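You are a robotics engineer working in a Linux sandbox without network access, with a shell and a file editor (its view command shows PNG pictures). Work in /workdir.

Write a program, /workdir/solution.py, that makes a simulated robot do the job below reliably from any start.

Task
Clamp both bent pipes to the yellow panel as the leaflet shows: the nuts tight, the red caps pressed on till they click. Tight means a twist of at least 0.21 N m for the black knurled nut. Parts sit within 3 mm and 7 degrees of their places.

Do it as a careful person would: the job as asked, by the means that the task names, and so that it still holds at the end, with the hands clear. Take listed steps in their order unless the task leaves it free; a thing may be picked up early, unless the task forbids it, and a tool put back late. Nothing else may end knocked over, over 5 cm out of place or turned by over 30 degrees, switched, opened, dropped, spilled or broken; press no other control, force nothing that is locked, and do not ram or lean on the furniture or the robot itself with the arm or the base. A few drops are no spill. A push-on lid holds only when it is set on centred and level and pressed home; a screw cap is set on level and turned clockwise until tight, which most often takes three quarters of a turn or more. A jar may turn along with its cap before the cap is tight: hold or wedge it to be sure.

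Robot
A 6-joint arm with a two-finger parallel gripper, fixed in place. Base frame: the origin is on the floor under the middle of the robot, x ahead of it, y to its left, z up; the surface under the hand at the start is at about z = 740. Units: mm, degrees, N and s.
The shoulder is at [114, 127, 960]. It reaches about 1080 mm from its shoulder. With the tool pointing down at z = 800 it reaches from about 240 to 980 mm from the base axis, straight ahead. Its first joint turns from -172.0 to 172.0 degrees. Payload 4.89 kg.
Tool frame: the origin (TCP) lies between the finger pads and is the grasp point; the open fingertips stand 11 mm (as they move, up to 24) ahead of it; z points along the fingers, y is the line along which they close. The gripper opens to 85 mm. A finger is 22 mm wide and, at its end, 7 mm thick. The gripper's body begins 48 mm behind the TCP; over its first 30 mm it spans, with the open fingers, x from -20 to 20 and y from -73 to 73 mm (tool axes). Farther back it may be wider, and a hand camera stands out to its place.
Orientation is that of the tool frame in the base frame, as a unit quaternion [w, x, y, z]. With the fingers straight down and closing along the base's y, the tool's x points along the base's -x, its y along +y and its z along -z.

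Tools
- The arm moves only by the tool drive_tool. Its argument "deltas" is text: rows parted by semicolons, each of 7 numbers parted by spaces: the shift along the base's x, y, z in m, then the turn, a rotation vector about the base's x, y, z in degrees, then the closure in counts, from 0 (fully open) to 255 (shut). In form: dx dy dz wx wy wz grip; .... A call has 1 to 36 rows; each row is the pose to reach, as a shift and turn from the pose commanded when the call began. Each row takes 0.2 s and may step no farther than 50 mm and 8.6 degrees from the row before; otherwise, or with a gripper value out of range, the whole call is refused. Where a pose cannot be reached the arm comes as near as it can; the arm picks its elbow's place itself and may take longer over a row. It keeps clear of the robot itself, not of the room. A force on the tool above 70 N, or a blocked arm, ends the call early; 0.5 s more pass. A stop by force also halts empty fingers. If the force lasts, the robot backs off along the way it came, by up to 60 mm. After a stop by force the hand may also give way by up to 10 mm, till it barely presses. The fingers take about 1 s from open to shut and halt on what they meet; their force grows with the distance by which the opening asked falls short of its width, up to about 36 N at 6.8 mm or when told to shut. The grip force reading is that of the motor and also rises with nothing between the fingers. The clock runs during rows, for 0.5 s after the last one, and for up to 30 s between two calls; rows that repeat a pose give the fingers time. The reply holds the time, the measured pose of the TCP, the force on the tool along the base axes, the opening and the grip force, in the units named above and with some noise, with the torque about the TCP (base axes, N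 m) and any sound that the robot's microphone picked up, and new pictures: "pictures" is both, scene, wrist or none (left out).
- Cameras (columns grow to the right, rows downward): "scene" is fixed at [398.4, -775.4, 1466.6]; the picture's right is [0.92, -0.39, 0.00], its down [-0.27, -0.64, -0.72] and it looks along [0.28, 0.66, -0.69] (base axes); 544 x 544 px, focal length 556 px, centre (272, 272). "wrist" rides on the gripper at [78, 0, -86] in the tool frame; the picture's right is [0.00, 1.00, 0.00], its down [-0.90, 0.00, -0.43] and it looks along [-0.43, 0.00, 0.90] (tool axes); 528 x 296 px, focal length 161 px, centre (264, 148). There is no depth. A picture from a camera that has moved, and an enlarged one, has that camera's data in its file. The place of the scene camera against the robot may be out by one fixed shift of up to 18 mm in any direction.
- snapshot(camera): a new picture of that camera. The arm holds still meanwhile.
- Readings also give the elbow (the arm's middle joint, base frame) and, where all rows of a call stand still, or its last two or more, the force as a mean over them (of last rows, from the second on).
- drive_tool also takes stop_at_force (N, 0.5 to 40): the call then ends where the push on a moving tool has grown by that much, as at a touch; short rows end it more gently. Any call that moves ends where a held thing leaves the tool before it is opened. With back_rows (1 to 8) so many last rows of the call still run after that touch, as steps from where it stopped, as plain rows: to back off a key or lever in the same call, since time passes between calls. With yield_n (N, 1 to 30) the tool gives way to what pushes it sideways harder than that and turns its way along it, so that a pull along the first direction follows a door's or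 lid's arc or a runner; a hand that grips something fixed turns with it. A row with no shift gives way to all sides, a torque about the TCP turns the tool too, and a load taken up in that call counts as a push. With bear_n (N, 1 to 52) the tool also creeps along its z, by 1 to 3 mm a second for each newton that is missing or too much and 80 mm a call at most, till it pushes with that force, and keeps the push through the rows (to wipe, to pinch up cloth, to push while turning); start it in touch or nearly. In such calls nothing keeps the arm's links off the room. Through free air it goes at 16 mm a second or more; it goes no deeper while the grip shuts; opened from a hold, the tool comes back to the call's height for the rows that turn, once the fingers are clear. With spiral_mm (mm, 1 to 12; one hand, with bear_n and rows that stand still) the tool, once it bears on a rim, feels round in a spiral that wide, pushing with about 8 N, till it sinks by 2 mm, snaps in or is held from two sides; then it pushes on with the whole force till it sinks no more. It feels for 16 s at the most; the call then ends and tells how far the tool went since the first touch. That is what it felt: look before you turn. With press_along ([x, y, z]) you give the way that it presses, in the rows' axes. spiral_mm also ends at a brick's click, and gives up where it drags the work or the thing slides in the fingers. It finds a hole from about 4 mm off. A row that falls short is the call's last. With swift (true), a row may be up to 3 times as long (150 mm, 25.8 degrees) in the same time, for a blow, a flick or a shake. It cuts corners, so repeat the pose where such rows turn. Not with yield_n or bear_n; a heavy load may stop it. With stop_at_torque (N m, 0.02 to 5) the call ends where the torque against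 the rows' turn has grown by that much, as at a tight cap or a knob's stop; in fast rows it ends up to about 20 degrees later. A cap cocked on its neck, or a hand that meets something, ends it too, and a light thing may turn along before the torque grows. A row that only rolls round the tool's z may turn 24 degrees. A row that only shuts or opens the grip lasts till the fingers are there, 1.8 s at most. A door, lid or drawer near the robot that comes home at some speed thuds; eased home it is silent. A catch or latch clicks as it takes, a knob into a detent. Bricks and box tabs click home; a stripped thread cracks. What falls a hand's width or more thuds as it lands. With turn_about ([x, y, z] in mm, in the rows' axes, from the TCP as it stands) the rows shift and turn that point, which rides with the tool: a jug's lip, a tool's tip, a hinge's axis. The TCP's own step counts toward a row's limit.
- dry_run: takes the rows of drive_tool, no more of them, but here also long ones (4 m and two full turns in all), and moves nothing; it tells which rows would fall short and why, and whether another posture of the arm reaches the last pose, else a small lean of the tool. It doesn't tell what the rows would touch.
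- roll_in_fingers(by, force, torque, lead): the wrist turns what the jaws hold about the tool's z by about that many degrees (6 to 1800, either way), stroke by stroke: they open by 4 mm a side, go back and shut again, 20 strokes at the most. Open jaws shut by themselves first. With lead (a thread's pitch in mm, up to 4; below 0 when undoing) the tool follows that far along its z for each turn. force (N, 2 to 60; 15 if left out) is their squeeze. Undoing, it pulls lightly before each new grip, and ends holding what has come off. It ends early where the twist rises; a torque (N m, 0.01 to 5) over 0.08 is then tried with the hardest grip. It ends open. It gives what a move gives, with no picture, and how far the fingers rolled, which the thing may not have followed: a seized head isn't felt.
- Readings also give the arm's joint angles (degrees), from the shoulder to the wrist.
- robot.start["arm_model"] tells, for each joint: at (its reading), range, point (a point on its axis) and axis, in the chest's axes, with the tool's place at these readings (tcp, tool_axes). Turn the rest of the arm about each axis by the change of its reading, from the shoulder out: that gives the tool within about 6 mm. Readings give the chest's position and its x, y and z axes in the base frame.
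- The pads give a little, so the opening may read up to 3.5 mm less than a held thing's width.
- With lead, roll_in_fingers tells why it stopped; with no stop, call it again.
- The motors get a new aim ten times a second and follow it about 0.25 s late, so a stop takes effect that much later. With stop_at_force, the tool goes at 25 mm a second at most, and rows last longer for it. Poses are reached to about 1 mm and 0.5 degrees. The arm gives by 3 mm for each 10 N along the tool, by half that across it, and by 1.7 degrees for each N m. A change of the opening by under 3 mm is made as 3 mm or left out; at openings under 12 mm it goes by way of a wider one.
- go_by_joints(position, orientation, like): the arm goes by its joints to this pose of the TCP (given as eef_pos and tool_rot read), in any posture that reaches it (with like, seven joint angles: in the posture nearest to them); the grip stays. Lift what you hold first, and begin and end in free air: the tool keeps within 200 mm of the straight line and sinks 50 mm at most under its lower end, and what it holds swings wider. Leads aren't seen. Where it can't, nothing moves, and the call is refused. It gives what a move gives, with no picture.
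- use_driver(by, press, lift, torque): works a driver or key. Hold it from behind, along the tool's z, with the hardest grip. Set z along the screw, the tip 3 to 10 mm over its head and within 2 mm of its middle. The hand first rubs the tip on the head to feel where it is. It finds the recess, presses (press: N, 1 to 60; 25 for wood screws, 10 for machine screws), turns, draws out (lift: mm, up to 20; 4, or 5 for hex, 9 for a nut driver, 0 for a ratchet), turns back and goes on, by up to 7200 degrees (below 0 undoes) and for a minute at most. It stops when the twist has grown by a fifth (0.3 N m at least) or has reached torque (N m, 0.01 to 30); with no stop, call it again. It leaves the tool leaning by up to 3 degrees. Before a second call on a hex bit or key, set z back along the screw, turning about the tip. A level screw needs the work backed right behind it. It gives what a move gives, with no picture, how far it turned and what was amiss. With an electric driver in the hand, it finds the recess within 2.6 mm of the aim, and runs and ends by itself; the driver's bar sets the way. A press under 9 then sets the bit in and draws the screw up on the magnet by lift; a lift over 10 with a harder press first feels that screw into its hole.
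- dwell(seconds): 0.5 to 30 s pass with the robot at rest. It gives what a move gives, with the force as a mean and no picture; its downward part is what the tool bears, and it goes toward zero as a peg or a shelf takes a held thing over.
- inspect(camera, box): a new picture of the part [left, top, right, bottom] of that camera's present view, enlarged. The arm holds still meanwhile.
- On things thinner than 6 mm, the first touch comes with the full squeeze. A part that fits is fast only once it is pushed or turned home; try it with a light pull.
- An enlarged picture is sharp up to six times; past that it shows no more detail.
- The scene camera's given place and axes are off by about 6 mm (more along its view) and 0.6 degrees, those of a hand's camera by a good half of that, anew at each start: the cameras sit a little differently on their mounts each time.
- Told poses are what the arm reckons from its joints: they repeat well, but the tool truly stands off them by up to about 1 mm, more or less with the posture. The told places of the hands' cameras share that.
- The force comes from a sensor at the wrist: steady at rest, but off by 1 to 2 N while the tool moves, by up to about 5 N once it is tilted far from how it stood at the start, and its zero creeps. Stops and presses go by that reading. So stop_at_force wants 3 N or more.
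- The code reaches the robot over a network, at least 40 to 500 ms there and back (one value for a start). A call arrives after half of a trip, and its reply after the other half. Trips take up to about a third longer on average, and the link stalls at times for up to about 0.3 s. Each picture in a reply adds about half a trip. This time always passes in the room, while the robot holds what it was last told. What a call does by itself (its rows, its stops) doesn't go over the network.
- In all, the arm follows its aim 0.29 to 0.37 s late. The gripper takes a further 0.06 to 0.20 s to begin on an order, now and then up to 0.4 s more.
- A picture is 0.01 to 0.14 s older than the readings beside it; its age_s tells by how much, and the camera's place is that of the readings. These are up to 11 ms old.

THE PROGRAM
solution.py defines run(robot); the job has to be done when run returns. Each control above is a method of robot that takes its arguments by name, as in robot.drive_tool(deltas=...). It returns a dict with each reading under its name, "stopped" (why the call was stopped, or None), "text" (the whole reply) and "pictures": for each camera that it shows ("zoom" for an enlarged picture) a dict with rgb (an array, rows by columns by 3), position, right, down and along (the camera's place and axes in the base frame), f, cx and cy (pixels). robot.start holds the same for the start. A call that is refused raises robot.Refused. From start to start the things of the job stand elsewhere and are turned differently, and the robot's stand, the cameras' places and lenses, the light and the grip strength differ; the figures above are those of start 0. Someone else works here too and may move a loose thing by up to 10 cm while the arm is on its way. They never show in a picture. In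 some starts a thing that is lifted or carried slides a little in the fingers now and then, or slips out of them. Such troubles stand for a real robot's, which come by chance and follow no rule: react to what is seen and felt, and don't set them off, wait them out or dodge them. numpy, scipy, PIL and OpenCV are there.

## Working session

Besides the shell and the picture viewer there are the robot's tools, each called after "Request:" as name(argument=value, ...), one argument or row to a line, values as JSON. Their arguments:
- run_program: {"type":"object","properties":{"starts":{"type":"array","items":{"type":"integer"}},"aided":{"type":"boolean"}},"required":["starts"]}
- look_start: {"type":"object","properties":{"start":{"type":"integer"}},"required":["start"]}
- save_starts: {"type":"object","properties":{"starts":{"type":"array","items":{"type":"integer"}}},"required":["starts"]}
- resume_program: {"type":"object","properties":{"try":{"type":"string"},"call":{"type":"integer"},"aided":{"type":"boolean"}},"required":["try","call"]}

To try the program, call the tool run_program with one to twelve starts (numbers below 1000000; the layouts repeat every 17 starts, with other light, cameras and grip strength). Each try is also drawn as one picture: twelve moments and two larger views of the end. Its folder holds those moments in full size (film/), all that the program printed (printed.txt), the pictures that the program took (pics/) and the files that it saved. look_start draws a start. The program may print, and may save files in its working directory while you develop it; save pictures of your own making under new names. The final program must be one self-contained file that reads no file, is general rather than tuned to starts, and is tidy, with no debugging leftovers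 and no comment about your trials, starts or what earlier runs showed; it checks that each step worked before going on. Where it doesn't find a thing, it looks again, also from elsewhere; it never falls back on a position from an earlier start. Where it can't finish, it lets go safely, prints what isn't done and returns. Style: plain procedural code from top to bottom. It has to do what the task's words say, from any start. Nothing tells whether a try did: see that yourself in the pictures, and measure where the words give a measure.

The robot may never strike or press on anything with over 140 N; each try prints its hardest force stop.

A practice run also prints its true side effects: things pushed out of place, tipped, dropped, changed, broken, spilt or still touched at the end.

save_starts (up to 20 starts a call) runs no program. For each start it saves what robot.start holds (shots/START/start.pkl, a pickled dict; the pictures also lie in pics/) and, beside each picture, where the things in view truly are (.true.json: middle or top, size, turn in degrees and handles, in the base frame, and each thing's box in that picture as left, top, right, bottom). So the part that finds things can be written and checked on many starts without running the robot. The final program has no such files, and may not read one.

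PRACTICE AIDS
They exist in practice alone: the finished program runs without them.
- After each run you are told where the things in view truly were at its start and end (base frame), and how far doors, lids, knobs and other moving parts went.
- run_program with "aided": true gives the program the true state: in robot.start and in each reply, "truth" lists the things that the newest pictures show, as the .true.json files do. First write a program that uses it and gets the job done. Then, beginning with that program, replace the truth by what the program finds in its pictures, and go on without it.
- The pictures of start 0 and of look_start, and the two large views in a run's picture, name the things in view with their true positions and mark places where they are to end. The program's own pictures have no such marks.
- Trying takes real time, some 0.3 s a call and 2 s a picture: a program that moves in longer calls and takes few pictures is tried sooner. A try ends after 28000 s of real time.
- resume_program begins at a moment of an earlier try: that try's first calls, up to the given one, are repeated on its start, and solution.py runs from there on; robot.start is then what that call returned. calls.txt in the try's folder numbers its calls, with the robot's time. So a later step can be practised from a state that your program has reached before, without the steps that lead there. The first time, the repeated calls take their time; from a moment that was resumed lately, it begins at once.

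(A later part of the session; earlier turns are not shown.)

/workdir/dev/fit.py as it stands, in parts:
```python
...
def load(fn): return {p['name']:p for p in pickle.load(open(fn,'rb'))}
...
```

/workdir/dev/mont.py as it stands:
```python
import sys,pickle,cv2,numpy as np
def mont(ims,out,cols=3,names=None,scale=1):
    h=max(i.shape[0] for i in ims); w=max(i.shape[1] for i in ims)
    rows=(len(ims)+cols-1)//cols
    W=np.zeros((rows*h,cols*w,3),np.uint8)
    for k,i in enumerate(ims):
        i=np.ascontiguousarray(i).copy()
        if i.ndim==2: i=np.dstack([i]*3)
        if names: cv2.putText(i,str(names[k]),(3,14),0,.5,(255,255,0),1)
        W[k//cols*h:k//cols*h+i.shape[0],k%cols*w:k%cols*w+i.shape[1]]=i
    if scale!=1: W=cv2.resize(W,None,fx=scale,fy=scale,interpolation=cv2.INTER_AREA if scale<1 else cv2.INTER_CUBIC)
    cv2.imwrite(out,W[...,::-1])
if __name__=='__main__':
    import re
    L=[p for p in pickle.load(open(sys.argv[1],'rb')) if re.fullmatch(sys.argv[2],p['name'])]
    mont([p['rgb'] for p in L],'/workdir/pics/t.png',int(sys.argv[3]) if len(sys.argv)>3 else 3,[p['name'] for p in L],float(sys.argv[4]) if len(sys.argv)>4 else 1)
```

View /workdir/pics/t.png

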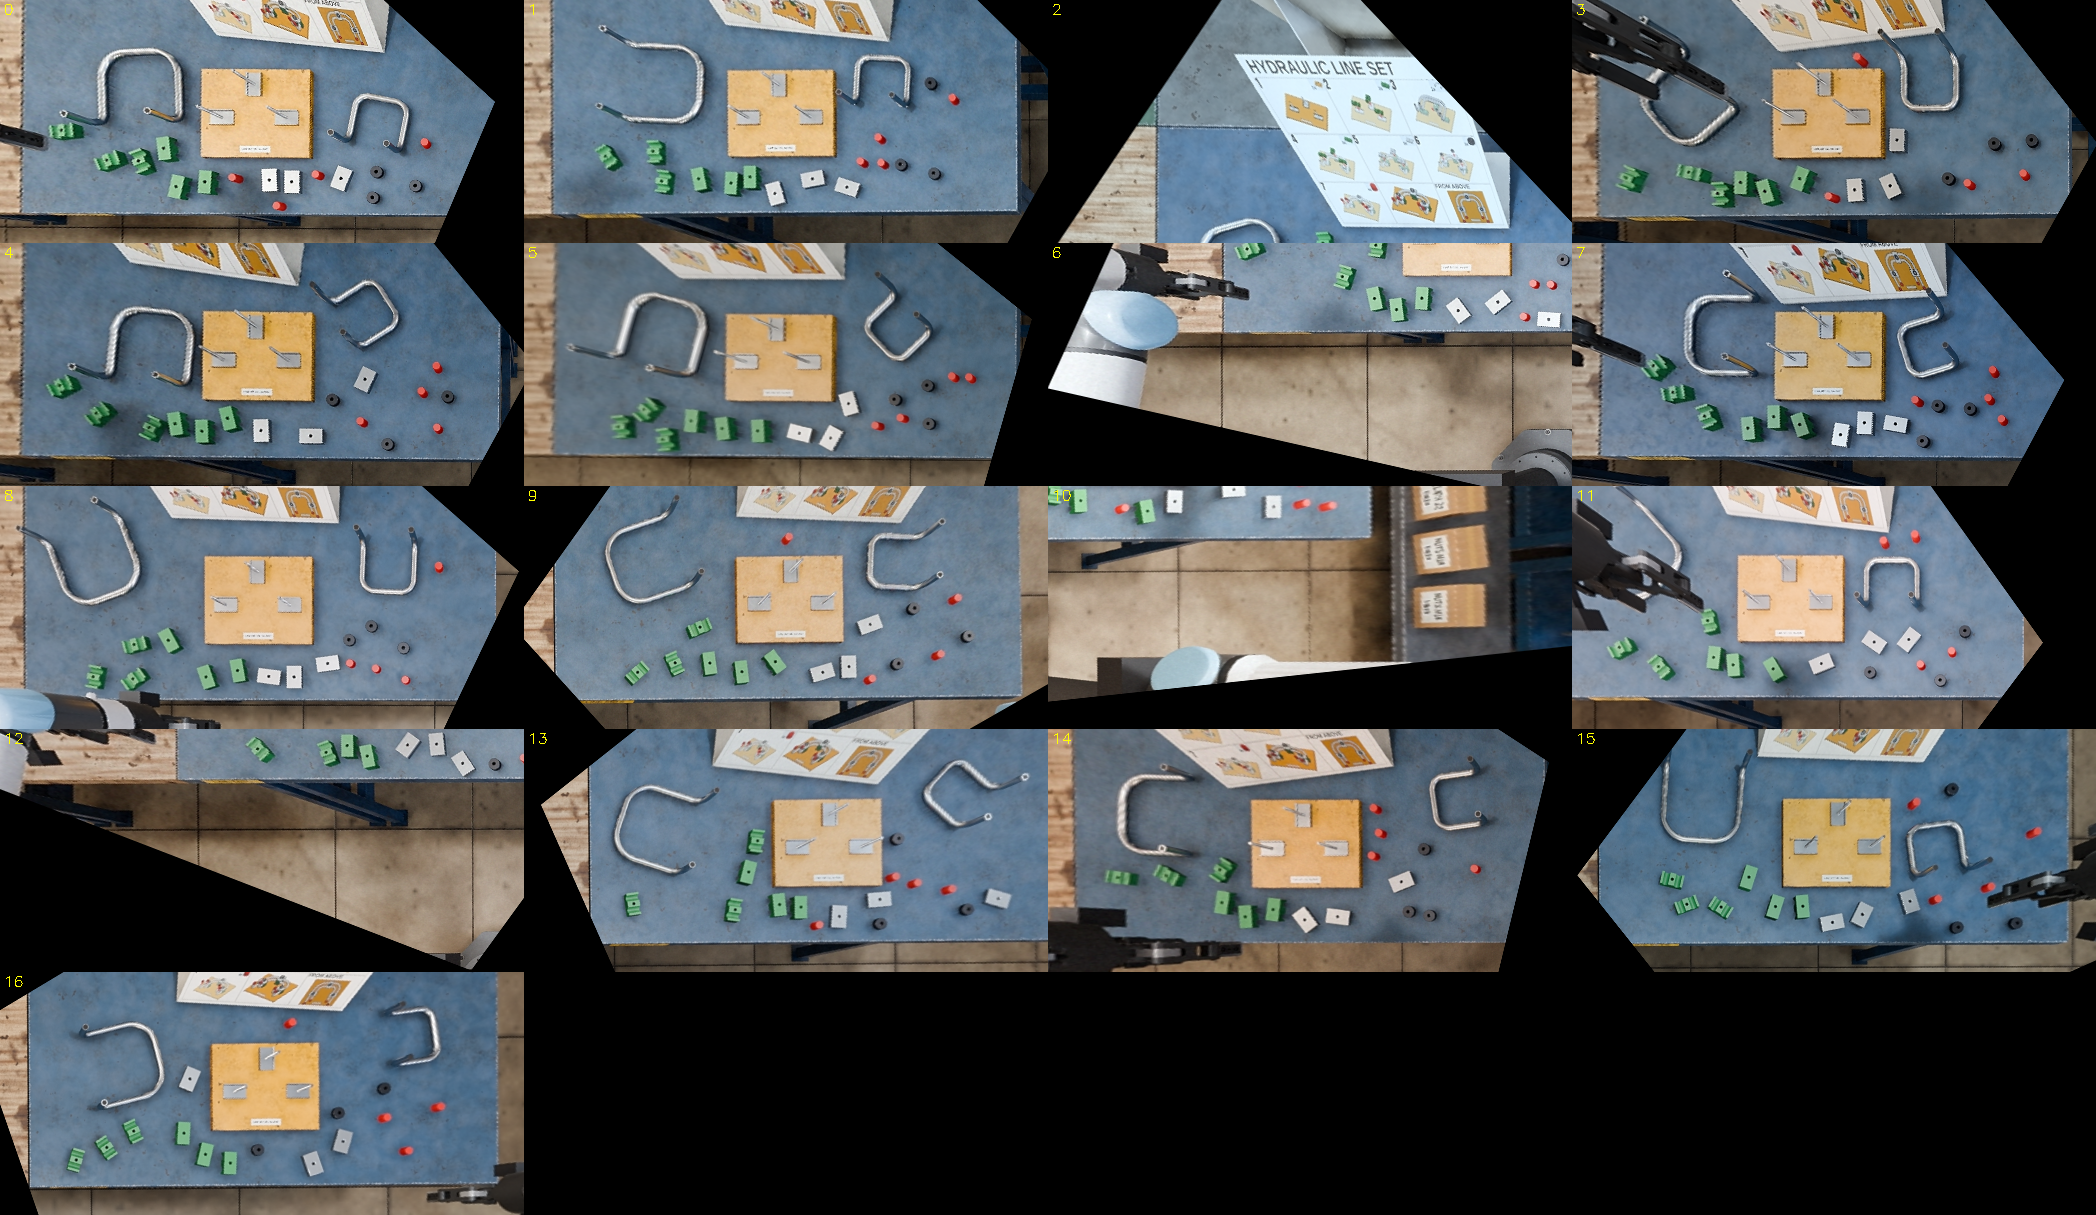

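```bash
mkdir -p /workdir/src; cd /workdir/src; cat > a_base.py <<'EOF'
"""Clamp two bent pipes to the yellow panel, in the order of the leaflet.

Lower clamp halves, pipes, upper halves, cover plates, nuts, caps. Parts are found
with the hand camera, measured again in the fingers, set down by feel and checked.
Lengths are in mm, angles in degrees; poses are 4 x 4 matrices in the base frame.
"""
from types import SimpleNamespace

import cv2
import numpy as np
from scipy.spatial.transform import Rotation

# The panel. Its frame lies in the middle of its top, x towards the pipes' bow.
PANEL_SIZE = (220.0, 270.0, 12.0)
STUDS = [(-13.0, 80.0, 90.0), (-13.0, -80.0, 90.0), (70.3, 0.0, 0.0)]  # x, y, turn of the clamp
STUD_TOP = 53.5
CHANNEL_FLOOR = 3.0

# The parts. Each one's frame lies in the middle of its underside as it is to be fitted.
HALF_SIZE = (56.0, 30.0, 17.3)
PLATE_SIZE = (56.0, 36.0, 9.0)
NUT_SIZE = (30.0, 30.0, 14.0)
CAP_SIZE = (19.4, 19.4, 17.0)
SIZES = {"lower": HALF_SIZE, "upper": HALF_SIZE, "plate": PLATE_SIZE, "nut": NUT_SIZE, "cap": CAP_SIZE}
GROOVE_OFFSET = 15.0
TUBE_RADIUS = 7.5

# The pipes. Their frames lie on the tube's axis in the middle of the bow, x away from the ends.
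PIPES = {"inner": SimpleNamespace(half_width=65.0, corner=30.0, length=126.0),
         "outer": SimpleNamespace(half_width=95.0, corner=60.0, length=185.0)}
END_HEIGHT = 60.5
END_BEND = 22.0

# The hand.
FULL_OPENING = 85.0
CAMERA_IN_TOOL = np.array([77.5, 0.0, -86.6])
POINTING_DOWN = np.diag([-1.0, 1.0, -1.0, 1.0])

cell = SimpleNamespace()  # the robot, its last reading and what is known of the work place


class Failed(Exception):
    """A step that could not be done."""


# ---------------------------------------------------------------- poses

def frame(x=0.0, y=0.0, z=0.0, yaw=0.0, pitch=0.0, roll=0.0):
    pose = np.eye(4)
    pose[:3, :3] = Rotation.from_euler("ZYX", [yaw, pitch, roll], degrees=True).as_matrix()
    pose[:3, 3] = x, y, z
    return pose


def nudges(steps):
    """Poses from rows of a shift and a rotation vector."""
    steps = np.asarray(steps, float)
    poses = np.tile(np.eye(4), steps.shape[:-1] + (1, 1))
    poses[..., :3, :3] = Rotation.from_rotvec(steps[..., 3:], degrees=True).as_matrix()
    poses[..., :3, 3] = steps[..., :3]
    return poses


def inverse(pose):
    return np.linalg.inv(pose)


def carried(pose, points):
    return np.asarray(points, float) @ pose[:3, :3].T + pose[:3, 3]


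def raised(pose, height):
    return frame(z=height) @ pose


def yaw_of(pose):
    return np.degrees(np.arctan2(-pose[0, 1], pose[1, 1]))


def tilt_of(pose):
    return np.degrees(np.arccos(min(1.0, abs(pose[2, 2]))))


def wrapped(angle, period=360.0):
    return (angle + period / 2) % period - period / 2


def apart(a, b):
    """The level distance between two poses."""
    return float(np.hypot(*(a[:2, 3] - b[:2, 3])))


def turn_between(a, b):
    return Rotation.from_matrix(b[:3, :3] @ a[:3, :3].T).as_rotvec(degrees=True)


# ---------------------------------------------------------------- the arm

def tool_pose():
    w, x, y, z = cell.reading["tool_rot"]
    pose = np.eye(4)
    pose[:3, :3] = Rotation.from_quat([x, y, z, w]).as_matrix()
    pose[:3, 3] = cell.reading["eef_pos"]
    return pose


def opening():
    return float(cell.reading["grip_width"])


def tip_length(width):
    """How far the fingertips stand ahead of the TCP; they swing on parallel links."""
    link = 57.15
    return 24.1 - link + np.sqrt(link ** 2 - (width / 2 - 5.7) ** 2)


def arm_posture(pose):
    """For a tool pose: the reach that is left, and the angle of the last joint."""
    points = np.array(cell.robot.start["arm_model"]["point"])
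    tcp = np.array(cell.robot.start["arm_model"]["tcp"])
    sideways = np.array(cell.robot.start["arm_model"]["axis"][1])
    hand_axis = np.array(cell.robot.start["arm_model"]["axis"][6])
    in_plane = lambda v: np.linalg.norm(v - sideways * (v @ sideways))
    full_reach = in_plane(points[3] - points[1]) + in_plane(points[4] - points[3])
    hand_length = (tcp - points[5]) @ hand_axis
    wrist_link = np.linalg.norm(tcp - hand_length * hand_axis - points[5])
    offset = (points[5] - points[0]) @ sideways

    wrist = pose[:3, 3] - hand_length * pose[:3, 2] - points[0] - cell.robot.start["chest position"]
    swing = np.arctan2(wrist[1], wrist[0]) - np.arcsin(min(1.0, offset / np.hypot(*wrist[:2])))
    normal = np.array([-np.sin(swing), np.cos(swing), 0.0])
    outward = np.cross(pose[:3, 2], normal)
    outward /= np.linalg.norm(outward)
    stretch = np.linalg.norm(wrist - offset * normal - wrist_link * outward)
    roll = np.degrees(np.arctan2(outward @ pose[:3, 1], -outward @ pose[:3, 0]))
    return full_reach - stretch, roll


def within_reach(pose):
    spare, roll = arm_posture(pose)
    return spare > 12 and abs(roll) < 165


def send(poses, **options):
    """Drive through the poses, one row each."""
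    here = tool_pose()
    rows = []
    for pose in poses:
        numbers = [*((pose[:3, 3] - here[:3, 3]) / 1000), *turn_between(here, pose)]
        rows.append(" ".join(f"{n:.5f}" for n in numbers) + f" {cell.closure}")
    cell.reading = cell.robot.drive_tool(deltas="; ".join(rows), **options)
    return cell.reading["stopped"]


def path_to(goal, pace):
    """Rows to the goal, eased in and out; the wrist turns the way that its joint allows."""
    here = tool_pose()
    yaw = wrapped(yaw_of(goal) - yaw_of(here))
    yaw += 360 * round((arm_posture(here)[1] - arm_posture(goal)[1] - yaw) / 360)
    lean = turn_between(here, frame(yaw=-yaw) @ goal)
    shift = goal[:3, 3] - here[:3, 3]
    length = max(np.linalg.norm(shift) / pace, np.hypot(yaw, np.linalg.norm(lean)) / 8.0)
    count = int(np.ceil(length)) + 1
    steps = np.ones(count)
    steps[[0, -1]] = 0.5
    poses = []
    for share in np.cumsum(steps) / steps.sum():
        pose = frame(yaw=share * yaw) @ nudges([0, 0, 0, *(share * lean)]) @ here
        pose[:3, 3] = here[:3, 3] + share * shift
        poses.append(pose)
    return poses


def move(goal, pace=45.0):
    """Go straight to the goal through free air and come to rest."""
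    for _ in range(4):
        poses = path_to(goal, pace)
        stopped = send(poses[:20] if len(poses) > 21 else poses + [goal])
        if stopped:
            raise Failed(f"the arm was stopped on its way: {stopped}")
        here = tool_pose()
        if np.linalg.norm(here[:3, 3] - goal[:3, 3]) < 1.5 and np.linalg.norm(turn_between(here, goal)) < 1.0:
            return
    raise Failed("the arm does not reach its goal")


def feel(goal, force):
    """Go slowly to the goal; true if a touch ended the move."""
    return bool(send(path_to(goal, 12.0), stop_at_force=force))


def set_opening(width):
    cell.closure = int(np.clip(round(255 - 2.975 * width), 0, 255)) if width < FULL_OPENING else 0
    send([tool_pose()])


# ---------------------------------------------------------------- pictures

def as_picture(data, camera):
    told = np.eye(4)
    u, _, vt = np.linalg.svd(np.stack([data["right"], data["down"], data["along"]], axis=1))
    told[:3, :3] = u @ vt
    told[:3, 3] = data["position"]
    image = cv2.GaussianBlur(np.asarray(data["rgb"], np.float32), (0, 0), 0.8)
    return SimpleNamespace(image=image, told=told, camera=camera, f=data["f"],
                           centre=np.array([data["cx"], data["cy"]]), tool=tool_pose(), opening=opening())


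def camera_pose(picture):
    return picture.told @ cell.mounts[picture.camera]


def snapshot(camera="wrist"):
    return as_picture(cell.robot.snapshot(camera=camera)["pictures"][camera], camera)


def close_up(points, camera="wrist"):
    """An enlarged picture that holds these points."""
    whole = as_picture(cell.robot.start["pictures"][camera], camera)
    if camera == "wrist":
        whole.told = tool_pose() @ cell.camera_in_tool
    size = np.array(whole.image.shape[1::-1])
    pixels = project(whole, points)
    low, high = np.clip(pixels.min(0), 0, size), np.clip(pixels.max(0), 0, size)
    extent = size * np.clip(((high - low) / size).max(), 1 / 6, 1)
    corner = np.clip((low + high - extent) / 2, 0, size - extent)
    box = [int(round(v)) for v in (*corner, *(corner + extent))]
    return as_picture(cell.robot.inspect(camera=camera, box=box)["pictures"]["zoom"], camera)


def project(picture, points):
    seen = carried(inverse(camera_pose(picture)), points)
    return picture.centre + picture.f * seen[..., :2] / np.maximum(seen[..., 2:], 1e-3)


def unproject(picture, pixels, height):
    """Where the rays through these pixels meet a level plane."""
    pose = camera_pose(picture)
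    flat = (np.asarray(pixels, float) - picture.centre) / picture.f
    rays = flat @ pose[:3, :2].T + pose[:3, 2]
    return pose[:3, 3] + rays * (height - pose[2, 3]) / np.minimum(rays[..., 2:], -0.05)


def sample(image, pixels, interpolation=cv2.INTER_LINEAR):
    """The image's values at a two-dimensional array of pixels."""
    spots = np.clip(pixels - 0.5, -1e4, 1e4).astype(np.float32)
    return cv2.remap(image, spots, None, interpolation, borderMode=cv2.BORDER_REPLICATE)


def hand_boxes(width):
    """The hand as boxes (low corner, high corner) in the tool frame."""
    tip, pad = tip_length(width), width / 2
    boxes = [((-38, -45, -240), (38, 45, -48)), ((30, -25, -150), (105, 25, -68))]
    for low, high in [((-11, pad, tip - 38), (11, pad + 7.5, tip)),
                      ((-8, pad + 7, tip - 38), (8, pad + 14, tip - 17)),
                      ((-14, pad, tip - 55), (14, pad + 28, tip - 36)),
                      ((-20, 0, -80), (20, 62 + 0.13 * width, tip - 52))]:
        boxes += [(low, high), ((low[0], -high[1], low[2]), (high[0], -low[1], high[2]))]
    return np.array(boxes, float)


def in_view(picture, points):
    """Which points lie in the picture and are not hidden by the fingers."""
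    points = np.asarray(points, float)
    pixels = project(picture, points)
    visible = np.all((pixels > 2) & (pixels < np.array(picture.image.shape[1::-1]) - 2), axis=-1)
    to_tool = inverse(picture.tool)
    eye = carried(to_tool, camera_pose(picture)[:3, 3])
    rays = carried(to_tool, points) - eye + 1e-6
    for low, high in hand_boxes(picture.opening)[2 if picture.camera == "wrist" else 0:]:
        first, second = (low - 0.7 - eye) / rays, (high + 0.7 - eye) / rays
        enter, leave = np.minimum(first, second).max(-1), np.maximum(first, second).min(-1)
        visible &= ~((enter < leave) & (enter < 1) & (leave > 0))
    return visible


# ---------------------------------------------------------------- fitting outlines to edges
# An outline is an array of rows: a point on an edge of the thing, and the edge's direction there.

def line(start, end, count, margin=0.08):
    start, end = np.array(start, float), np.array(end, float)
    shares = np.linspace(margin, 1 - margin, count)[:, None]
    direction = (end - start) / np.linalg.norm(end - start)
    return np.hstack([start + (end - start) * shares, np.tile(direction, (count, 1))])


def ring(radius, height, count=24, x=0.0, y=0.0):
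    angle = np.linspace(0, 2 * np.pi, count, endpoint=False)
    cos, sin, zero = np.cos(angle), np.sin(angle), np.zeros(count)
    return np.stack([x + radius * cos, y + radius * sin, zero + height, -sin, cos, zero], axis=1)


def rectangle(length, width, height, count):
    corners = [(x * length / 2, y * width / 2, height) for x, y in ((1, 1), (-1, 1), (-1, -1), (1, -1))]
    return np.vstack([line(corners[i - 1], corners[i], count) for i in range(4)])


def visible_outline(picture, outline, pose):
    edges = outline(carried(inverse(pose), camera_pose(picture)[:3, 3]))
    return edges[in_view(picture, carried(pose, edges[:, :3]))]


def find_edges(picture, edges, pose, reach):
    """Seek the picture's edge across each point of the outline.

    Gives the planes through the camera that hold the edges found (normals, in the
    camera's axes), which were found, and the size of a pixel there."""
    points = carried(pose, edges[:, :3])
    pixels = project(picture, points)
    along = project(picture, points + 0.1 * edges[:, 3:] @ pose[:3, :3].T) - pixels
    along /= np.linalg.norm(along, axis=1, keepdims=True) + 1e-9
    across = along[:, ::-1] * [1, -1]
    pixel_size = np.median(carried(inverse(camera_pose(picture)), points)[:, 2]) / picture.f
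    span = max(2.0, reach / pixel_size)
    offsets = np.arange(-span - 1, span + 1.01, 0.5)
    spots = pixels[:, None] + offsets[:, None] * across[:, None]
    profile = sum(sample(picture.image, spots + k * along[:, None], cv2.INTER_CUBIC) for k in (-3, -1.5, 0, 1.5, 3)) / 5
    slope = np.linalg.norm(profile[:, 2:] - profile[:, :-2], axis=2)
    before, peak, after = slope[:, :-2], slope[:, 1:-1], slope[:, 2:]
    offsets = offsets[2:-2]
    merit = np.sqrt(peak) * (peak >= np.maximum(before, after)) * np.exp(-0.5 * (offsets / span) ** 2)
    best = np.arange(len(edges)), merit.argmax(1)
    bend = np.minimum(before[best] - 2 * peak[best] + after[best], -1e-6)
    shift = offsets[best[1]] + 0.25 * np.clip((before[best] - after[best]) / bend, -1, 1)
    level = np.linalg.norm(profile[best[0], best[1] + 2], axis=1)
    found = merit[best] ** 2 > 1.5 + 0.012 * level
    rays = np.c_[(pixels + shift[:, None] * across - picture.centre) / picture.f, np.ones(len(edges))]
    normals = np.cross(rays, np.c_[along, np.zeros(len(edges))])
    return normals / (np.linalg.norm(normals, axis=1, keepdims=True) + 1e-9), found, pixel_size


def fit(pictures, outline, pose, spread, reaches, mount_spread=(0,) * 6):
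    """Bring the outline onto the pictures' edges; gives the pose and the share of it that is seen.

    The spreads say how far the pose may be off along and about its own axes, and the same for
    the camera on its mount, which is then corrected as well."""
    camera = pictures[0].camera
    spread = np.array([*spread, *mount_spread], float)
    total = np.zeros(12)
    support = 0.0
    for reach in reaches:
        matches, count = [], 0
        for picture in pictures:
            edges = visible_outline(picture, outline, pose)
            count += len(edges)
            if len(edges):
                normals, found, pixel_size = find_edges(picture, edges, pose, reach)
                matches.append((picture, edges[found, :3], normals[found], pixel_size))
        if count < 8:
            return pose, 0.0
        for _ in range(3):
            stiffness, pull, agreeing = np.eye(12), -total, 0
            for picture, points, normals, pixel_size in matches:
                relative = inverse(camera_pose(picture)) @ pose
                seen = carried(relative, points)
                misses = (seen * normals).sum(1)
                own = normals @ relative[:3, :3]
                rates = spread * np.hstack([own, np.radians(np.cross(points, own)),
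                                            -normals, -np.radians(np.cross(seen, normals))])
                tolerance = max(0.35 * reach, 0.6 * pixel_size)
                weights = 1 / (1 + (misses / tolerance) ** 2) ** 2 / tolerance ** 2
                stiffness += rates.T @ (rates * weights[:, None])
                pull = pull - rates.T @ (misses * weights)
                agreeing += np.sum(np.abs(misses) < max(0.25, 0.7 * pixel_size))
            step = np.linalg.solve(stiffness, pull)
            total += step
            pose = pose @ nudges((step * spread)[:6])
            cell.mounts[camera] = cell.mounts[camera] @ nudges((step * spread)[6:])
            support = agreeing / count
    return pose, support
EOF
cat > b_panel.py <<'EOF'


# ---------------------------------------------------------------- the panel and the cameras

def panel_outline(eye):
    return rectangle(*PANEL_SIZE[:2], 0.0, 40)


def spot_panel(picture, height):
    """The rough pose of the panel: a warm rectangle of its size. None if there is none."""
    red, _, blue = picture.image.transpose(2, 0, 1)
    warmth = (red - blue) / (red + blue + 10)
    best, least = None, 0.25
    for threshold in np.arange(-0.06, 0.3, 0.04):
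        mask = cv2.morphologyEx((warmth > threshold).astype(np.uint8), cv2.MORPH_OPEN, np.ones((7, 7)))
        for contour in cv2.findContours(mask, cv2.RETR_LIST, cv2.CHAIN_APPROX_NONE)[0]:
            if len(contour) < 100:
                continue
            rim = unproject(picture, contour[:, 0] + 0.5, height)[:, :2].astype(np.float32)
            (x, y), (length, width), yaw = cv2.minAreaRect(rim)
            if length > width:
                length, width, yaw = width, length, yaw + 90
            misfit = (abs(length / PANEL_SIZE[0] - 1) + abs(width / PANEL_SIZE[1] - 1)
                      + 1 - cv2.contourArea(rim) / (length * width + 1))
            if misfit < least:
                best, least = frame(x, y, height, wrapped(yaw, 180)), misfit
    return best


def viewpoint(x, y, z, yaw=0.0, pitch=0.0):
    """The tool pose that puts the hand camera at this place, or as near as the arm reaches."""
    pose = frame(x, y, z, yaw, pitch) @ POINTING_DOWN @ frame(*-CAMERA_IN_TOOL)
    while arm_posture(pose)[0] < 20:
        pose[:2, 3] *= 0.99
    return pose


def find_panel():
    """The panel's pose from above, before the hand camera is calibrated."""
    start = cell.robot.start
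    height = NOMINAL_TABLE + PANEL_SIZE[2]
    guesses = [spot_panel(as_picture(start["pictures"][camera], camera), height) for camera in ("scene", "wrist")]
    spots = [guess[:2, 3] for guess in guesses if guess is not None] + [(650, y) for y in (0, -300, 300)]
    for x, y in spots:
        move(viewpoint(x, y, height + 350, pitch=25))
        picture = snapshot()
        guess = spot_panel(picture, height)
        if guess is not None:
            pose, support = fit([picture], panel_outline, guess, (20, 20, 30, 2, 2, 10), (14, 10, 6, 4, 3))
            if support > 0.6:
                return frame(*pose[:3, 3], yaw_of(pose)), picture
    raise Failed("the yellow panel is not in sight")


def calibrate():
    """Measure the panel from several sides and by touch, and with it how the cameras sit."""
    panel, picture = find_panel()
    pictures = [picture]
    for yaw, pitch, back, height in [(70, 0, 40, 230), (0, 0, 40, 220), (-100, 20, 20, 230), (-50, 0, 60, 190)]:
        x, y, z = panel[:3, 3] + carried(frame(yaw=yaw), (-back, 0, height))
        move(viewpoint(x, y, z, yaw, pitch))
        pictures.append(snapshot())
    free_mount = (8, 8, 8, 0.8, 0.8, 0.8)
    panel, support = fit(pictures, panel_outline, panel, (20, 20, 20, 0, 0, 5), (25, 18, 12, 8, 5, 3, 2), free_mount)
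    if support < 0.6:
        raise Failed("the pictures of the panel do not agree")

    set_opening(20)
    contact = panel @ frame(-45, 0, tip_length(20)) @ POINTING_DOWN
    move(raised(contact, 12))
    if not feel(raised(contact, -8), 4):
        raise Failed("the panel is not where it is seen")
    touched = tool_pose()[2, 3] - tip_length(opening())
    move(raised(contact, 100))
    set_opening(FULL_OPENING)
    print('touch', touched, 'vision', panel[2, 3])
    panel[2, 3] = touched
    cell.panel, support = fit(pictures, panel_outline, panel, (2, 2, 0, 0, 0, 1), (4, 3, 2, 2), free_mount)
    cell.table = touched - PANEL_SIZE[2]
    print(support, cell.panel[:3, 3], yaw_of(cell.panel), cell.mounts['wrist'][:3, 3], turn_between(np.eye(4), cell.mounts['wrist']))


def begin(robot):
    cell.robot = robot
    cell.reading = robot.start
    cell.closure = 0
    cell.mounts = {"wrist": np.eye(4), "scene": np.eye(4)}
    cell.camera_in_tool = inverse(tool_pose()) @ as_picture(robot.start["pictures"]["wrist"], "wrist").told
EOF
sed -i 's/^# The panel. Its frame/NOMINAL_TABLE = 740.0\n\n# The panel. Its frame/' a_base.py
cat > /workdir/dev/build.py <<'EOF'
import glob,sys
s=''.join(open(f).read() for f in sorted(glob.glob('/workdir/src/[a-z]_*.py')))
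open('/workdir/dev/sol.py','w').write(s)
if len(sys.argv)>1: open('/workdir/solution.py','w').write(s)
EOF
cd /workdir; python3 dev/build.py; cat > solution.py <<'EOF'
import sys,time,pickle; sys.path.insert(0,'/workdir/dev')
from sol import *
np.set_printoptions(precision=2,suppress=True,linewidth=200)
def small(p):
    p.image=p.image.astype(np.float16); return p
def run(robot):
    t0=time.time()
    begin(robot)
    calibrate()
    print(arm_posture(tool_pose()), cell.reading['joint angles'])
    pics=[]
    for dx,dy in [(-20,0),(-20,400),(-200,400),(-200,0),(-200,-400),(-20,-400)]:
        x,y,_=carried(cell.panel,(dx,dy,0))
        move(viewpoint(x,y,cell.table+340))
        pics.append(small(as_picture(robot.inspect(camera='wrist',box=[124,10,404,167])['pictures']['zoom'],'wrist')))
    pics.append(small(close_up(carried(cell.panel,[(x,y,z) for x in (-125,125) for y in (-150,150) for z in (0,60)]),'scene')))
    pickle.dump(dict(pics=pics,panel=cell.panel,table=cell.table,mounts=cell.mounts),open('sv.pkl','wb'))
    print(time.time()-t0)
EOF
```

```text
(no output)
```

Request:
run_program(
  starts=[0,2,6],
)

```text
start 0: the program ran to its end; ended at 43 s after 32 calls; force stops 0; side effects: none; picture: runs/006_start0/film.png
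truly, at the start (base frame, mm): 
truly, at the end (base frame, mm): 
touch 751.9582462105262 vision 752.952053619217
0.9981718464351006 [767.97 -77.41 751.96] 0.026768853497734408 [1.34 4.55 8.08] [ 0.16 -0.3   0.21]
(np.float64(240.75185041747886), np.float64(-18.399626307742103)) [-18.3, 31.1, 0.0, 90.3, 121.4, 89.9, -18.4]
27.043482780456543

start 2: the program crashed; ended at 12 s after 8 calls; force stops 0; side effects: none; picture: runs/006_start2/film.png
truly, at the start (base frame, mm): 
truly, at the end (base frame, mm): 
Traceback (most recent call last):
  File "solution.py", line 9, in run
    calibrate()
    ~~~~~~~~~^^
  File "/workdir/dev/sol.py", line 429, in calibrate
    panel, picture = find_panel()
                     ~~~~~~~~~~^^
  File "/workdir/dev/sol.py", line 424, in find_panel
    raise Failed("the yellow panel is not in sight")
sol.Failed: the yellow panel is not in sight

start 6: the program ran to its end; ended at 42 s after 30 calls; force stops 0; side effects: none; picture: runs/006_start6/film.png
truly, at the start (base frame, mm): 
truly, at the end (base frame, mm): 
touch 751.7401543590934 vision 753.1988007287334
0.998158379373849 [768.26 -77.72 751.74] 0.02319523837609591 [ 3.89  2.35 -0.44] [ 0.09  0.2  -0.39]
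(np.float64(238.73774682200417), np.float64(-18.140887106047316)) [-18.3, 31.2, 0.0, 90.1, 121.0, 89.9, -18.1]
26.416594743728638
```

```bash
cd /workdir; ls runs/006_start2/pics; cat runs/006_start2/calls.txt; cat > dev/pm.py <<'EOF'
import sys,glob,cv2
sys.path.insert(0,'/workdir/dev')
from mont import mont
# usage: pm.py cols scale files...
fs=sys.argv[3:]
mont([cv2.imread(f)[...,::-1] for f in fs],'/workdir/pics/t.png',int(sys.argv[1]),[f.split('/')[-1][:-4] for f in fs],float(sys.argv[2]))
EOF
python3 dev/pm.py 4 0.9 runs/006_start2/pics/*wrist.png $(ls runs/006_start6/pics/*wrist.png | head -3)
```

```text
000_scene.json
000_scene.png
000_wrist.json
000_wrist.png
002_wrist.json
002_wrist.png
005_wrist.json
005_wrist.png
007_wrist.json
007_wrist.png
010_wrist.json
010_wrist.png
1 3.0 s drive_tool
2 3.0 s snapshot
3 5.0 s drive_tool
4 5.1 s snapshot
5 7.7 s drive_tool
6 7.7 s snapshot
7 11.7 s drive_tool
8 11.8 s snapshot
```

View /workdir/pics/t.png

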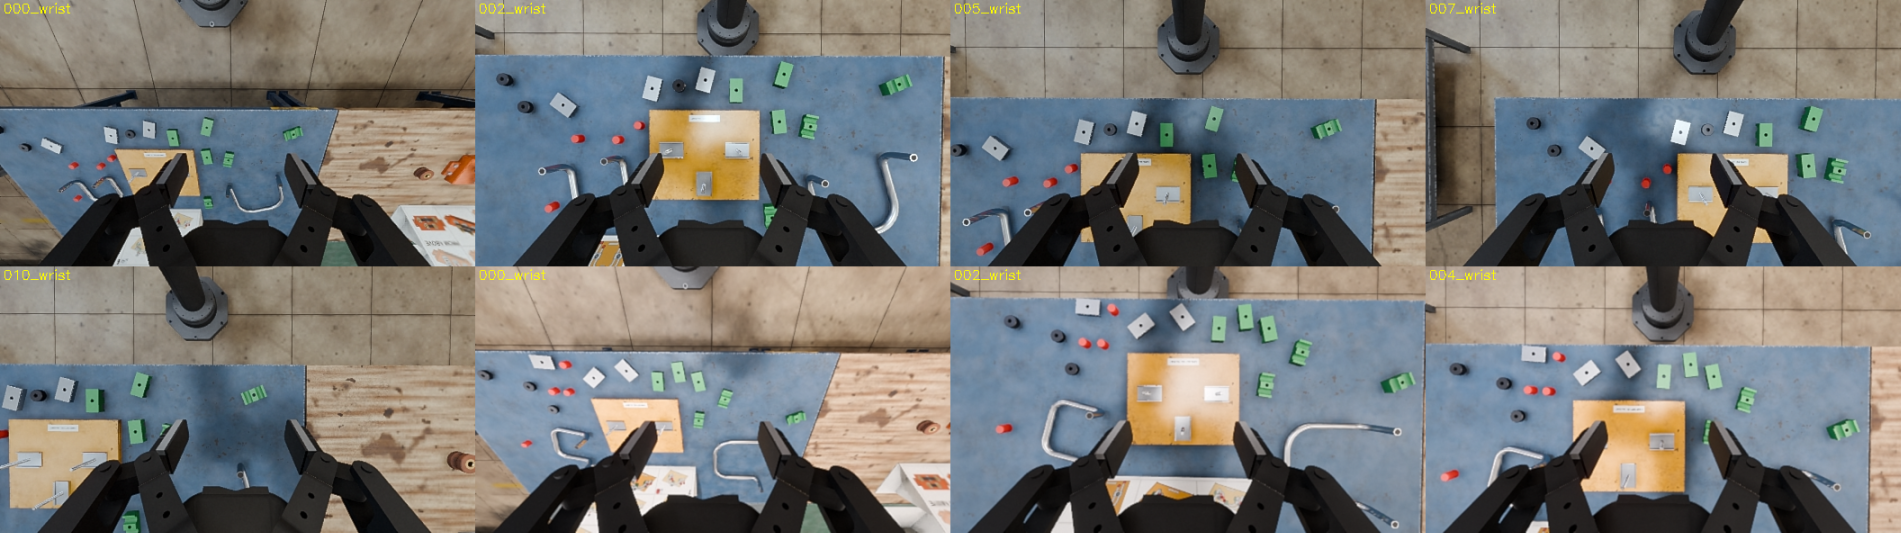

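```bash
cd /workdir; cat > dev/off.py <<'EOF'
import sys,json,glob,pickle; sys.path.insert(0,'/workdir/dev')
import sol
from sol import *
from mont import mont
np.set_printoptions(precision=2,suppress=True,linewidth=200)
MOUNT0=np.eye(4); MOUNT0[:3,:3]=Rotation.from_euler('xyz',[-25.47,0,90],degrees=True).as_matrix(); MOUNT0[:3,3]=[77.5,-.1,-86.6]
cell.mounts={'wrist':np.eye(4),'scene':np.eye(4)}
cell.reading=dict(tool_rot=[0,0,1,0],eef_pos=[0,0,2000],grip_width=85)
def loadpic(f,camera='wrist',width=85):
    d=json.load(open(f[:-4]+'.json')); d['rgb']=cv2.imread(f)[...,::-1]
    p=as_picture(d,camera); p.opening=width
    if camera=='wrist': p.tool=p.told@inverse(MOUNT0)
    return p
def overlay(p,items=(),pts=None):
    im=np.clip(p.image,0,255).astype(np.uint8).copy()
    for outline,pose in items:
        E=visible_outline(p,outline,pose)
        for u,v in project(p,carried(pose,E[:,:3])): cv2.circle(im,(int((u-.5)*16),int((v-.5)*16)),13,(255,0,255),-1,cv2.LINE_AA,4)
    if pts is not None:
        for u,v in project(p,pts): cv2.circle(im,(int((u-.5)*16),int((v-.5)*16)),24,(0,255,255),-1,cv2.LINE_AA,4)
    return im
def loadsv(f):
    d=pickle.load(open(f,'rb'))
    for p in d['pics']: p.image=p.image.astype(np.float32)
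    cell.panel,cell.table,cell.mounts=d['panel'],d['table'],d['mounts']
    return d['pics']
EOF
cat > dev/t1.py <<'EOF'
from off import *
for s in range(17):
    g=spot_panel(loadpic(f'../shots/{s}/pics/000_scene.png','scene'),752); w=spot_panel(loadpic(f'../shots/{s}/pics/000_wrist.png'),752)
    print(s,None if g is None else g[:2,3],None if w is None else w[:2,3])
for f in ['../runs/006_start2/pics/002_wrist.png','../runs/006_start2/pics/010_wrist.png','../runs/006_start6/pics/002_wrist.png','../runs/006_start6/pics/004_wrist.png']:
    p=loadpic(f); g=spot_panel(p,752); print(f,None if g is None else g[:3,3])
    if g is not None:
        q,s=fit([p], panel_outline, g, (20, 20, 30, 2, 2, 10), (14, 10, 6, 4, 3)); print(q[:3,3],tilt_of(q),s)
EOF
cd dev; python3 t1.py
```

```text
0 [777.01 -58.57] [765.23 -75.87]
1 [ 663.33 -181.97] [ 666.88 -170.5 ]
2 [ 832.13 -118.71] None
3 None [766.7  -81.15]
4 [734.3  -65.12] None
5 [ 773.81 -180.42] [ 767.55 -176.39]
6 [762.61 -69.75] None
7 [727.69 -85.84] [713.85 -77.56]
8 [ 777.78 -118.99] [ 773.92 -127.82]
9 [718.67 -84.18] None
10 [719.24  15.76] [713.59  18.87]
11 [ 814.35 -140.88] [ 815.47 -128.53]
12 [874.32 -90.2 ] None
13 None None
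14 [ 671.88 -159.68] None
15 [ 725.06 -181.01] None
16 [826.73 -95.7 ] None
../runs/006_start2/pics/002_wrist.png None
../runs/006_start2/pics/010_wrist.png None
../runs/006_start6/pics/002_wrist.png None
../runs/006_start6/pics/004_wrist.png [765.21 -82.28 752.  ]
[765.6  -83.61 753.18] 0.5608332664241994 0.967741935483871
```

```bash
cd /workdir; python3 - <<'EOF'
s=open('src/b_panel.py').read()
s=s.replace("""        mask = cv2.morphologyEx((warmth > threshold).astype(np.uint8), cv2.MORPH_OPEN, np.ones((7, 7)))
""","""        mask = ((warmth > threshold) & (red > 70)).astype(np.uint8)
        mask = cv2.morphologyEx(mask, cv2.MORPH_OPEN, np.ones((5, 5)))
""")
s=s.replace("+ 1 - cv2.contourArea(rim) / (length * width + 1))","+ 0.5 - 0.5 * cv2.contourArea(rim) / (length * width + 1))")
s=s.replace("[(650, y) for y in (0, -300, 300)]","[(760, y) for y in (-100, 150, -350)]")
s=s.replace("move(viewpoint(x, y, height + 350, pitch=25))","move(viewpoint(x - 20, y, height + 330))")
s=s.replace("""    for yaw, pitch, back, height in [(70, 0, 40, 230), (0, 0, 40, 220), (-100, 20, 20, 230), (-50, 0, 60, 190)]:""","""    for yaw, back, height in [(80, 40, 230), (0, 50, 200), (-100, 40, 250), (-50, 60, 190)]:""")
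s=s.replace("move(viewpoint(x, y, z, yaw, pitch))","move(viewpoint(x, y, z, yaw))")
s=s.replace("def viewpoint(x, y, z, yaw=0.0, pitch=0.0):","def viewpoint(x, y, z, yaw=0.0):").replace("frame(x, y, z, yaw, pitch) @ POINTING_DOWN","frame(x, y, z, yaw) @ POINTING_DOWN")
s=s.replace("""    move(raised(contact, 12))
    if not feel(raised(contact, -8), 4):""","""    move(raised(contact, 22))
    if not feel(raised(contact, -20), 4):""")
s=s.replace("""    panel[2, 3] = touched
""","""    upward = camera_pose(picture)[2, :3] * (touched - panel[2, 3])
    cell.mounts["wrist"] = cell.mounts["wrist"] @ frame(*upward)
    panel[2, 3] = touched
""")
open('src/b_panel.py','w').write(s)
EOF
python3 dev/build.py; cd dev; python3 t1.py
```

```text
0 [777.01 -58.57] [766.01 -75.42]
1 [ 663.07 -180.39] [ 668.33 -170.87]
2 [ 832.13 -118.61] None
3 None None
4 [734.19 -66.49] [714.19 -80.52]
5 [ 773.81 -180.42] [ 765.79 -176.83]
6 [762.71 -70.  ] [762.76 -82.16]
7 [728.25 -84.82] [713.21 -73.76]
8 [ 777.55 -119.11] [ 771.36 -129.01]
9 [717.84 -83.06] None
10 [719.25  18.55] [710.56  19.72]
11 [ 813.92 -141.98] [ 816.96 -128.03]
12 [873.64 -89.6 ] [867.09 -76.58]
13 [ 816.01 -234.39] [ 810.01 -240.54]
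14 [ 671.87 -160.15] [ 667.67 -175.81]
15 [ 724.46 -180.41] [ 719.92 -174.66]
16 [826.58 -95.57] None
../runs/006_start2/pics/002_wrist.png [ 812.75 -128.81  752.  ]
[ 814.49 -128.6   745.72] 0.20949139014551096 1.0
../runs/006_start2/pics/010_wrist.png [ 810.75 -126.81  752.  ]
[ 813.59 -127.16  747.6 ] 0.47116652620782856 1.0
../runs/006_start6/pics/002_wrist.png [766.49 -83.11 752.  ]
[765.86 -82.42 751.55] 0.9325467033392638 0.9790209790209791
../runs/006_start6/pics/004_wrist.png [765.98 -81.45 752.  ]
[765.6  -83.61 753.11] 0.49520302919872017 0.967741935483871
```

Request:
run_program(
  starts=[0,1,2,3,4,5,6,7,8],
)

```text
start 0: the program ran to its end; ended at 41 s after 28 calls; force stops 0; side effects: none; picture: runs/007_start0/film.png
truly, at the start (base frame, mm): 
truly, at the end (base frame, mm): 
touch 752.0582462105262 vision 755.9578434862335
0.9948275862068966 [767.97 -77.43 752.06] -0.23718625330565338 [2.05 4.87 8.  ] [ 0.23 -0.51  0.43]
(np.float64(241.34349493832565), np.float64(-18.082716538924068)) [-18.3, 30.8, 0.0, 90.4, 121.2, 89.8, -18.1]
27.9092435836792

start 1: the program ran to its end; ended at 48 s after 28 calls; force stops 0; side effects: none; picture: runs/007_start1/film.png
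truly, at the start (base frame, mm): 
truly, at the end (base frame, mm): 
touch 752.5582462105262 vision 750.184650133595
0.9951377633711507 [ 668.63 -178.76  752.56] 0.07810274390034137 [-1.44  0.42 -4.02] [-0.14  0.03  0.19]
(np.float64(313.98385741858044), np.float64(-31.136702699462226)) [-30.8, 22.7, 0.0, 104.2, 126.5, 89.9, -31.2]
32.885406732559204

start 2: the program ran to its end; ended at 42 s after 28 calls; force stops 0; side effects: none; picture: runs/007_start2/film.png
truly, at the start (base frame, mm): 
truly, at the end (base frame, mm): 
touch 752.1696305733282 vision 748.7765822708868
0.9966832504145937 [ 818.04 -128.05  752.17] 0.06133505311894958 [ 0.76  2.23 -6.4 ] [-0.17  0.01 -0.19]
(np.float64(185.92378507736112), np.float64(-20.944814365690874)) [-20.8, 38.2, 0.0, 78.9, 117.2, 90.0, -20.9]
32.100616216659546

start 3: the program ran to its end; ended at 43 s after 28 calls; force stops 0; side effects: none; picture: runs/007_start3/film.png
truly, at the start (base frame, mm): 
truly, at the end (base frame, mm): 
touch 751.3436845603927 vision 749.6862507147428
1.0 [767.98 -78.72 751.34] 0.06582828051166552 [ 2.79 -2.06 -1.64] [-0.08 -0.09  0.37]
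(np.float64(240.60773109439015), np.float64(-18.901104521647603)) [-18.4, 31.5, 0.0, 90.3, 121.5, 89.9, -18.8]
28.272052764892578

start 4: the program ran to its end; ended at 43 s after 28 calls; force stops 0; side effects: none; picture: runs/007_start4/film.png
truly, at the start (base frame, mm): 
truly, at the end (base frame, mm): 
touch 751.9472588378418 vision 755.3836103539243
0.9949748743718593 [717.88 -77.12 751.95] -0.04503703436276418 [-0.75  1.65  5.76] [-0.01  0.17 -0.15]
(np.float64(289.11665362952317), np.float64(-19.913117046609653)) [-19.7, 25.2, 0.0, 99.6, 124.8, 90.0, -19.9]
28.60912275314331

start 5: the program ran to its end; ended at 43 s after 28 calls; force stops 0; side effects: none; picture: runs/007_start5/film.png
truly, at the start (base frame, mm): 
truly, at the end (base frame, mm): 
touch 751.9436845603927 vision 755.7348778390482
0.9939393939393939 [ 768.46 -178.43  751.94] -0.32596424766458554 [-1.4  -1.43 -3.23] [ 0.06 -0.1   0.31]
(np.float64(219.7695779663684), np.float64(-25.90462119634986)) [-26.3, 33.4, 0.0, 86.1, 119.2, 90.0, -26.0]
29.477840900421143

start 6: the program ran to its end; ended at 41 s after 28 calls; force stops 0; side effects: none; picture: runs/007_start6/film.png
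truly, at the start (base frame, mm): 
truly, at the end (base frame, mm): 
touch 751.8401543590933 vision 749.3733272190105
0.9968 [768.03 -77.65 751.84] 0.2241480906157151 [ 3.56  2.25 -0.59] [ 0.1   0.34 -0.56]
(np.float64(241.3627416992316), np.float64(-18.065491091924645)) [-18.3, 31.4, 0.0, 90.6, 122.0, 90.0, -18.1]
30.004948139190674

start 7: the program ran to its end; ended at 43 s after 28 calls; force stops 0; side effects: none; picture: runs/007_start7/film.png
truly, at the start (base frame, mm): 
truly, at the end (base frame, mm): 
touch 751.8436845603927 vision 744.2899334408802
0.9966887417218543 [717.82 -77.51 751.84] 0.03658427396266741 [-1.91  1.51 -9.  ] [ 0.05 -0.09  0.26]
(np.float64(292.37773176402425), np.float64(-20.186879585668972)) [-19.8, 26.0, 0.0, 100.2, 126.2, 89.9, -20.3]
28.547710180282593

start 8: the program ran to its end; ended at 41 s after 28 calls; force stops 0; side effects: none; picture: runs/007_start8/film.png
truly, at the start (base frame, mm): 
truly, at the end (base frame, mm): 
touch 752.2508771997323 vision 757.5198993248556
0.9955022488755623 [ 769.04 -127.44  752.25] 0.02992675514965081 [ 3.05 -2.13  2.46] [ 0.16 -0.03 -0.04]
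(np.float64(230.43118581577755), np.float64(-21.983866245945517)) [-22.3, 31.9, 0.0, 88.3, 120.1, 90.0, -22.0]
27.36341428756714
```

Request:
run_program(
  starts=[9,10,11,12,13,14,15,16],
)

```text
start 9: the program ran to its end; ended at 52 s after 28 calls; force stops 0; side effects: none; picture: runs/008_start9/film.png
truly, at the start (base frame, mm): 
truly, at the end (base frame, mm): 
touch 753.1401543590933 vision 758.9629725951157
0.9983948635634029 [718.43 -77.92 753.14] -0.3609390522476471 [1.06 2.36 3.26] [ 0.25 -0.07  0.36]
(np.float64(287.7358538595903), np.float64(-19.620622358899702)) [-19.7, 25.0, 0.0, 99.4, 124.4, 90.0, -19.6]
26.907477378845215

start 10: the program ran to its end; ended at 44 s after 28 calls; force stops 0; side effects: none; picture: runs/008_start10/film.png
truly, at the start (base frame, mm): 
truly, at the end (base frame, mm): 
touch 752.3436845603927 vision 747.3038809468943
0.9983164983164983 [718.1   22.81 752.34] 0.35747335466991664 [ 1.88  3.72 -6.71] [ 0.03  0.07 -0.33]
(np.float64(296.06300844622194), np.float64(-11.23640475779503)) [-10.7, 25.3, 0.0, 100.8, 126.1, 89.5, -11.3]
24.370474576950073

start 11: the program ran to its end; ended at 44 s after 28 calls; force stops 0; side effects: none; picture: runs/008_start11/film.png
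truly, at the start (base frame, mm): 
truly, at the end (base frame, mm): 
touch 752.1508771997323 vision 756.0654196221398
0.9951690821256038 [ 818.04 -127.98  752.15] 0.2876584254002699 [0.59 0.51 1.88] [ 0.02  0.12 -0.31]
(np.float64(182.80311882977753), np.float64(-20.865890869698262)) [-20.8, 37.9, 0.0, 78.4, 116.0, 90.2, -20.9]
24.592005014419556

start 12: the program ran to its end; ended at 44 s after 28 calls; force stops 0; side effects: none; picture: runs/008_start12/film.png
truly, at the start (base frame, mm): 
truly, at the end (base frame, mm): 
touch 751.5508771997322 vision 753.9196957358602
0.9936102236421726 [867.74 -77.81 751.55] 0.29763227463661385 [ 0.85 -0.89  1.6 ] [ 0.1   0.02 -0.48]
(np.float64(144.87345878510087), np.float64(-15.80870888894244)) [-16.0, 43.3, 0.0, 69.2, 112.7, 89.9, -15.8]
24.341275930404663

start 13: the program ran to its end; ended at 45 s after 28 calls; force stops 0; side effects: none; picture: runs/008_start13/film.png
truly, at the start (base frame, mm): 
truly, at the end (base frame, mm): 
touch 751.9472588378418 vision 755.6791191950757
0.9954128440366973 [ 817.   -227.93  751.95] 0.23230388529413848 [-0.76  1.46  1.61] [-0.19 -0.31 -0.01]
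(np.float64(162.83227465595053), np.float64(-28.234400771528236)) [-28.0, 40.6, 0.0, 73.6, 114.4, 90.2, -28.2]
25.054895401000977

start 14: the program ran to its end; ended at 46 s after 28 calls; force stops 0; side effects: none; picture: runs/008_start14/film.png
truly, at the start (base frame, mm): 
truly, at the end (base frame, mm): 
touch 752.0298281307396 vision 748.1612461465019
0.9952 [ 668.08 -177.59  752.03] -0.26960785536475385 [-1.    0.86 -3.58] [ 0.4  -0.29  0.17]
(np.float64(317.7580754029661), np.float64(-30.218776687651385)) [-30.6, 22.6, 0.0, 104.8, 127.5, 90.1, -30.2]
23.94868278503418

start 15: the program ran to its end; ended at 45 s after 28 calls; force stops 0; side effects: none; picture: runs/008_start15/film.png
truly, at the start (base frame, mm): 
truly, at the end (base frame, mm): 
touch 752.7472588378419 vision 749.4290253851506
0.9968503937007874 [ 717.9  -177.62  752.75] 0.18620434784531104 [-1.06 -3.96 -1.08] [-0.13 -0.1  -0.06]
(np.float64(271.110479063836), np.float64(-28.522167776200487)) [-28.4, 27.9, 0.0, 96.3, 124.4, 89.7, -28.5]
24.32893443107605

start 16: the program ran to its end; ended at 44 s after 28 calls; force stops 0; side effects: none; picture: runs/008_start16/film.png
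truly, at the start (base frame, mm): 
truly, at the end (base frame, mm): 
touch 752.1436845603928 vision 746.2882170697138
0.9950980392156863 [817.81 -78.09 752.14] -0.25312788548503495 [ 0.04  0.97 -6.35] [ 0.27 -0.15  0.42]
(np.float64(194.82175861787186), np.float64(-16.86723421614171)) [-17.1, 37.5, 0.0, 80.8, 118.3, 89.9, -16.9]
24.100747108459473
```

```bash
cd /workdir/dev; mkdir -p sv; for s in $(seq 0 16); do cp ../runs/00[78]_start$s/sv.pkl sv/$s.pkl; done; cat > t2.py <<'EOF'
from off import *
ims=[]
for s in (6,16,14):
    ps=loadsv(f'sv/{s}.pkl')
    ims+=[overlay(ps[i]) for i in (4,3,2,5,0,1)]
mont(ims,'../pics/t.png',3,scale=.85)
EOF
python3 t2.py
```

```text
(no output)
```

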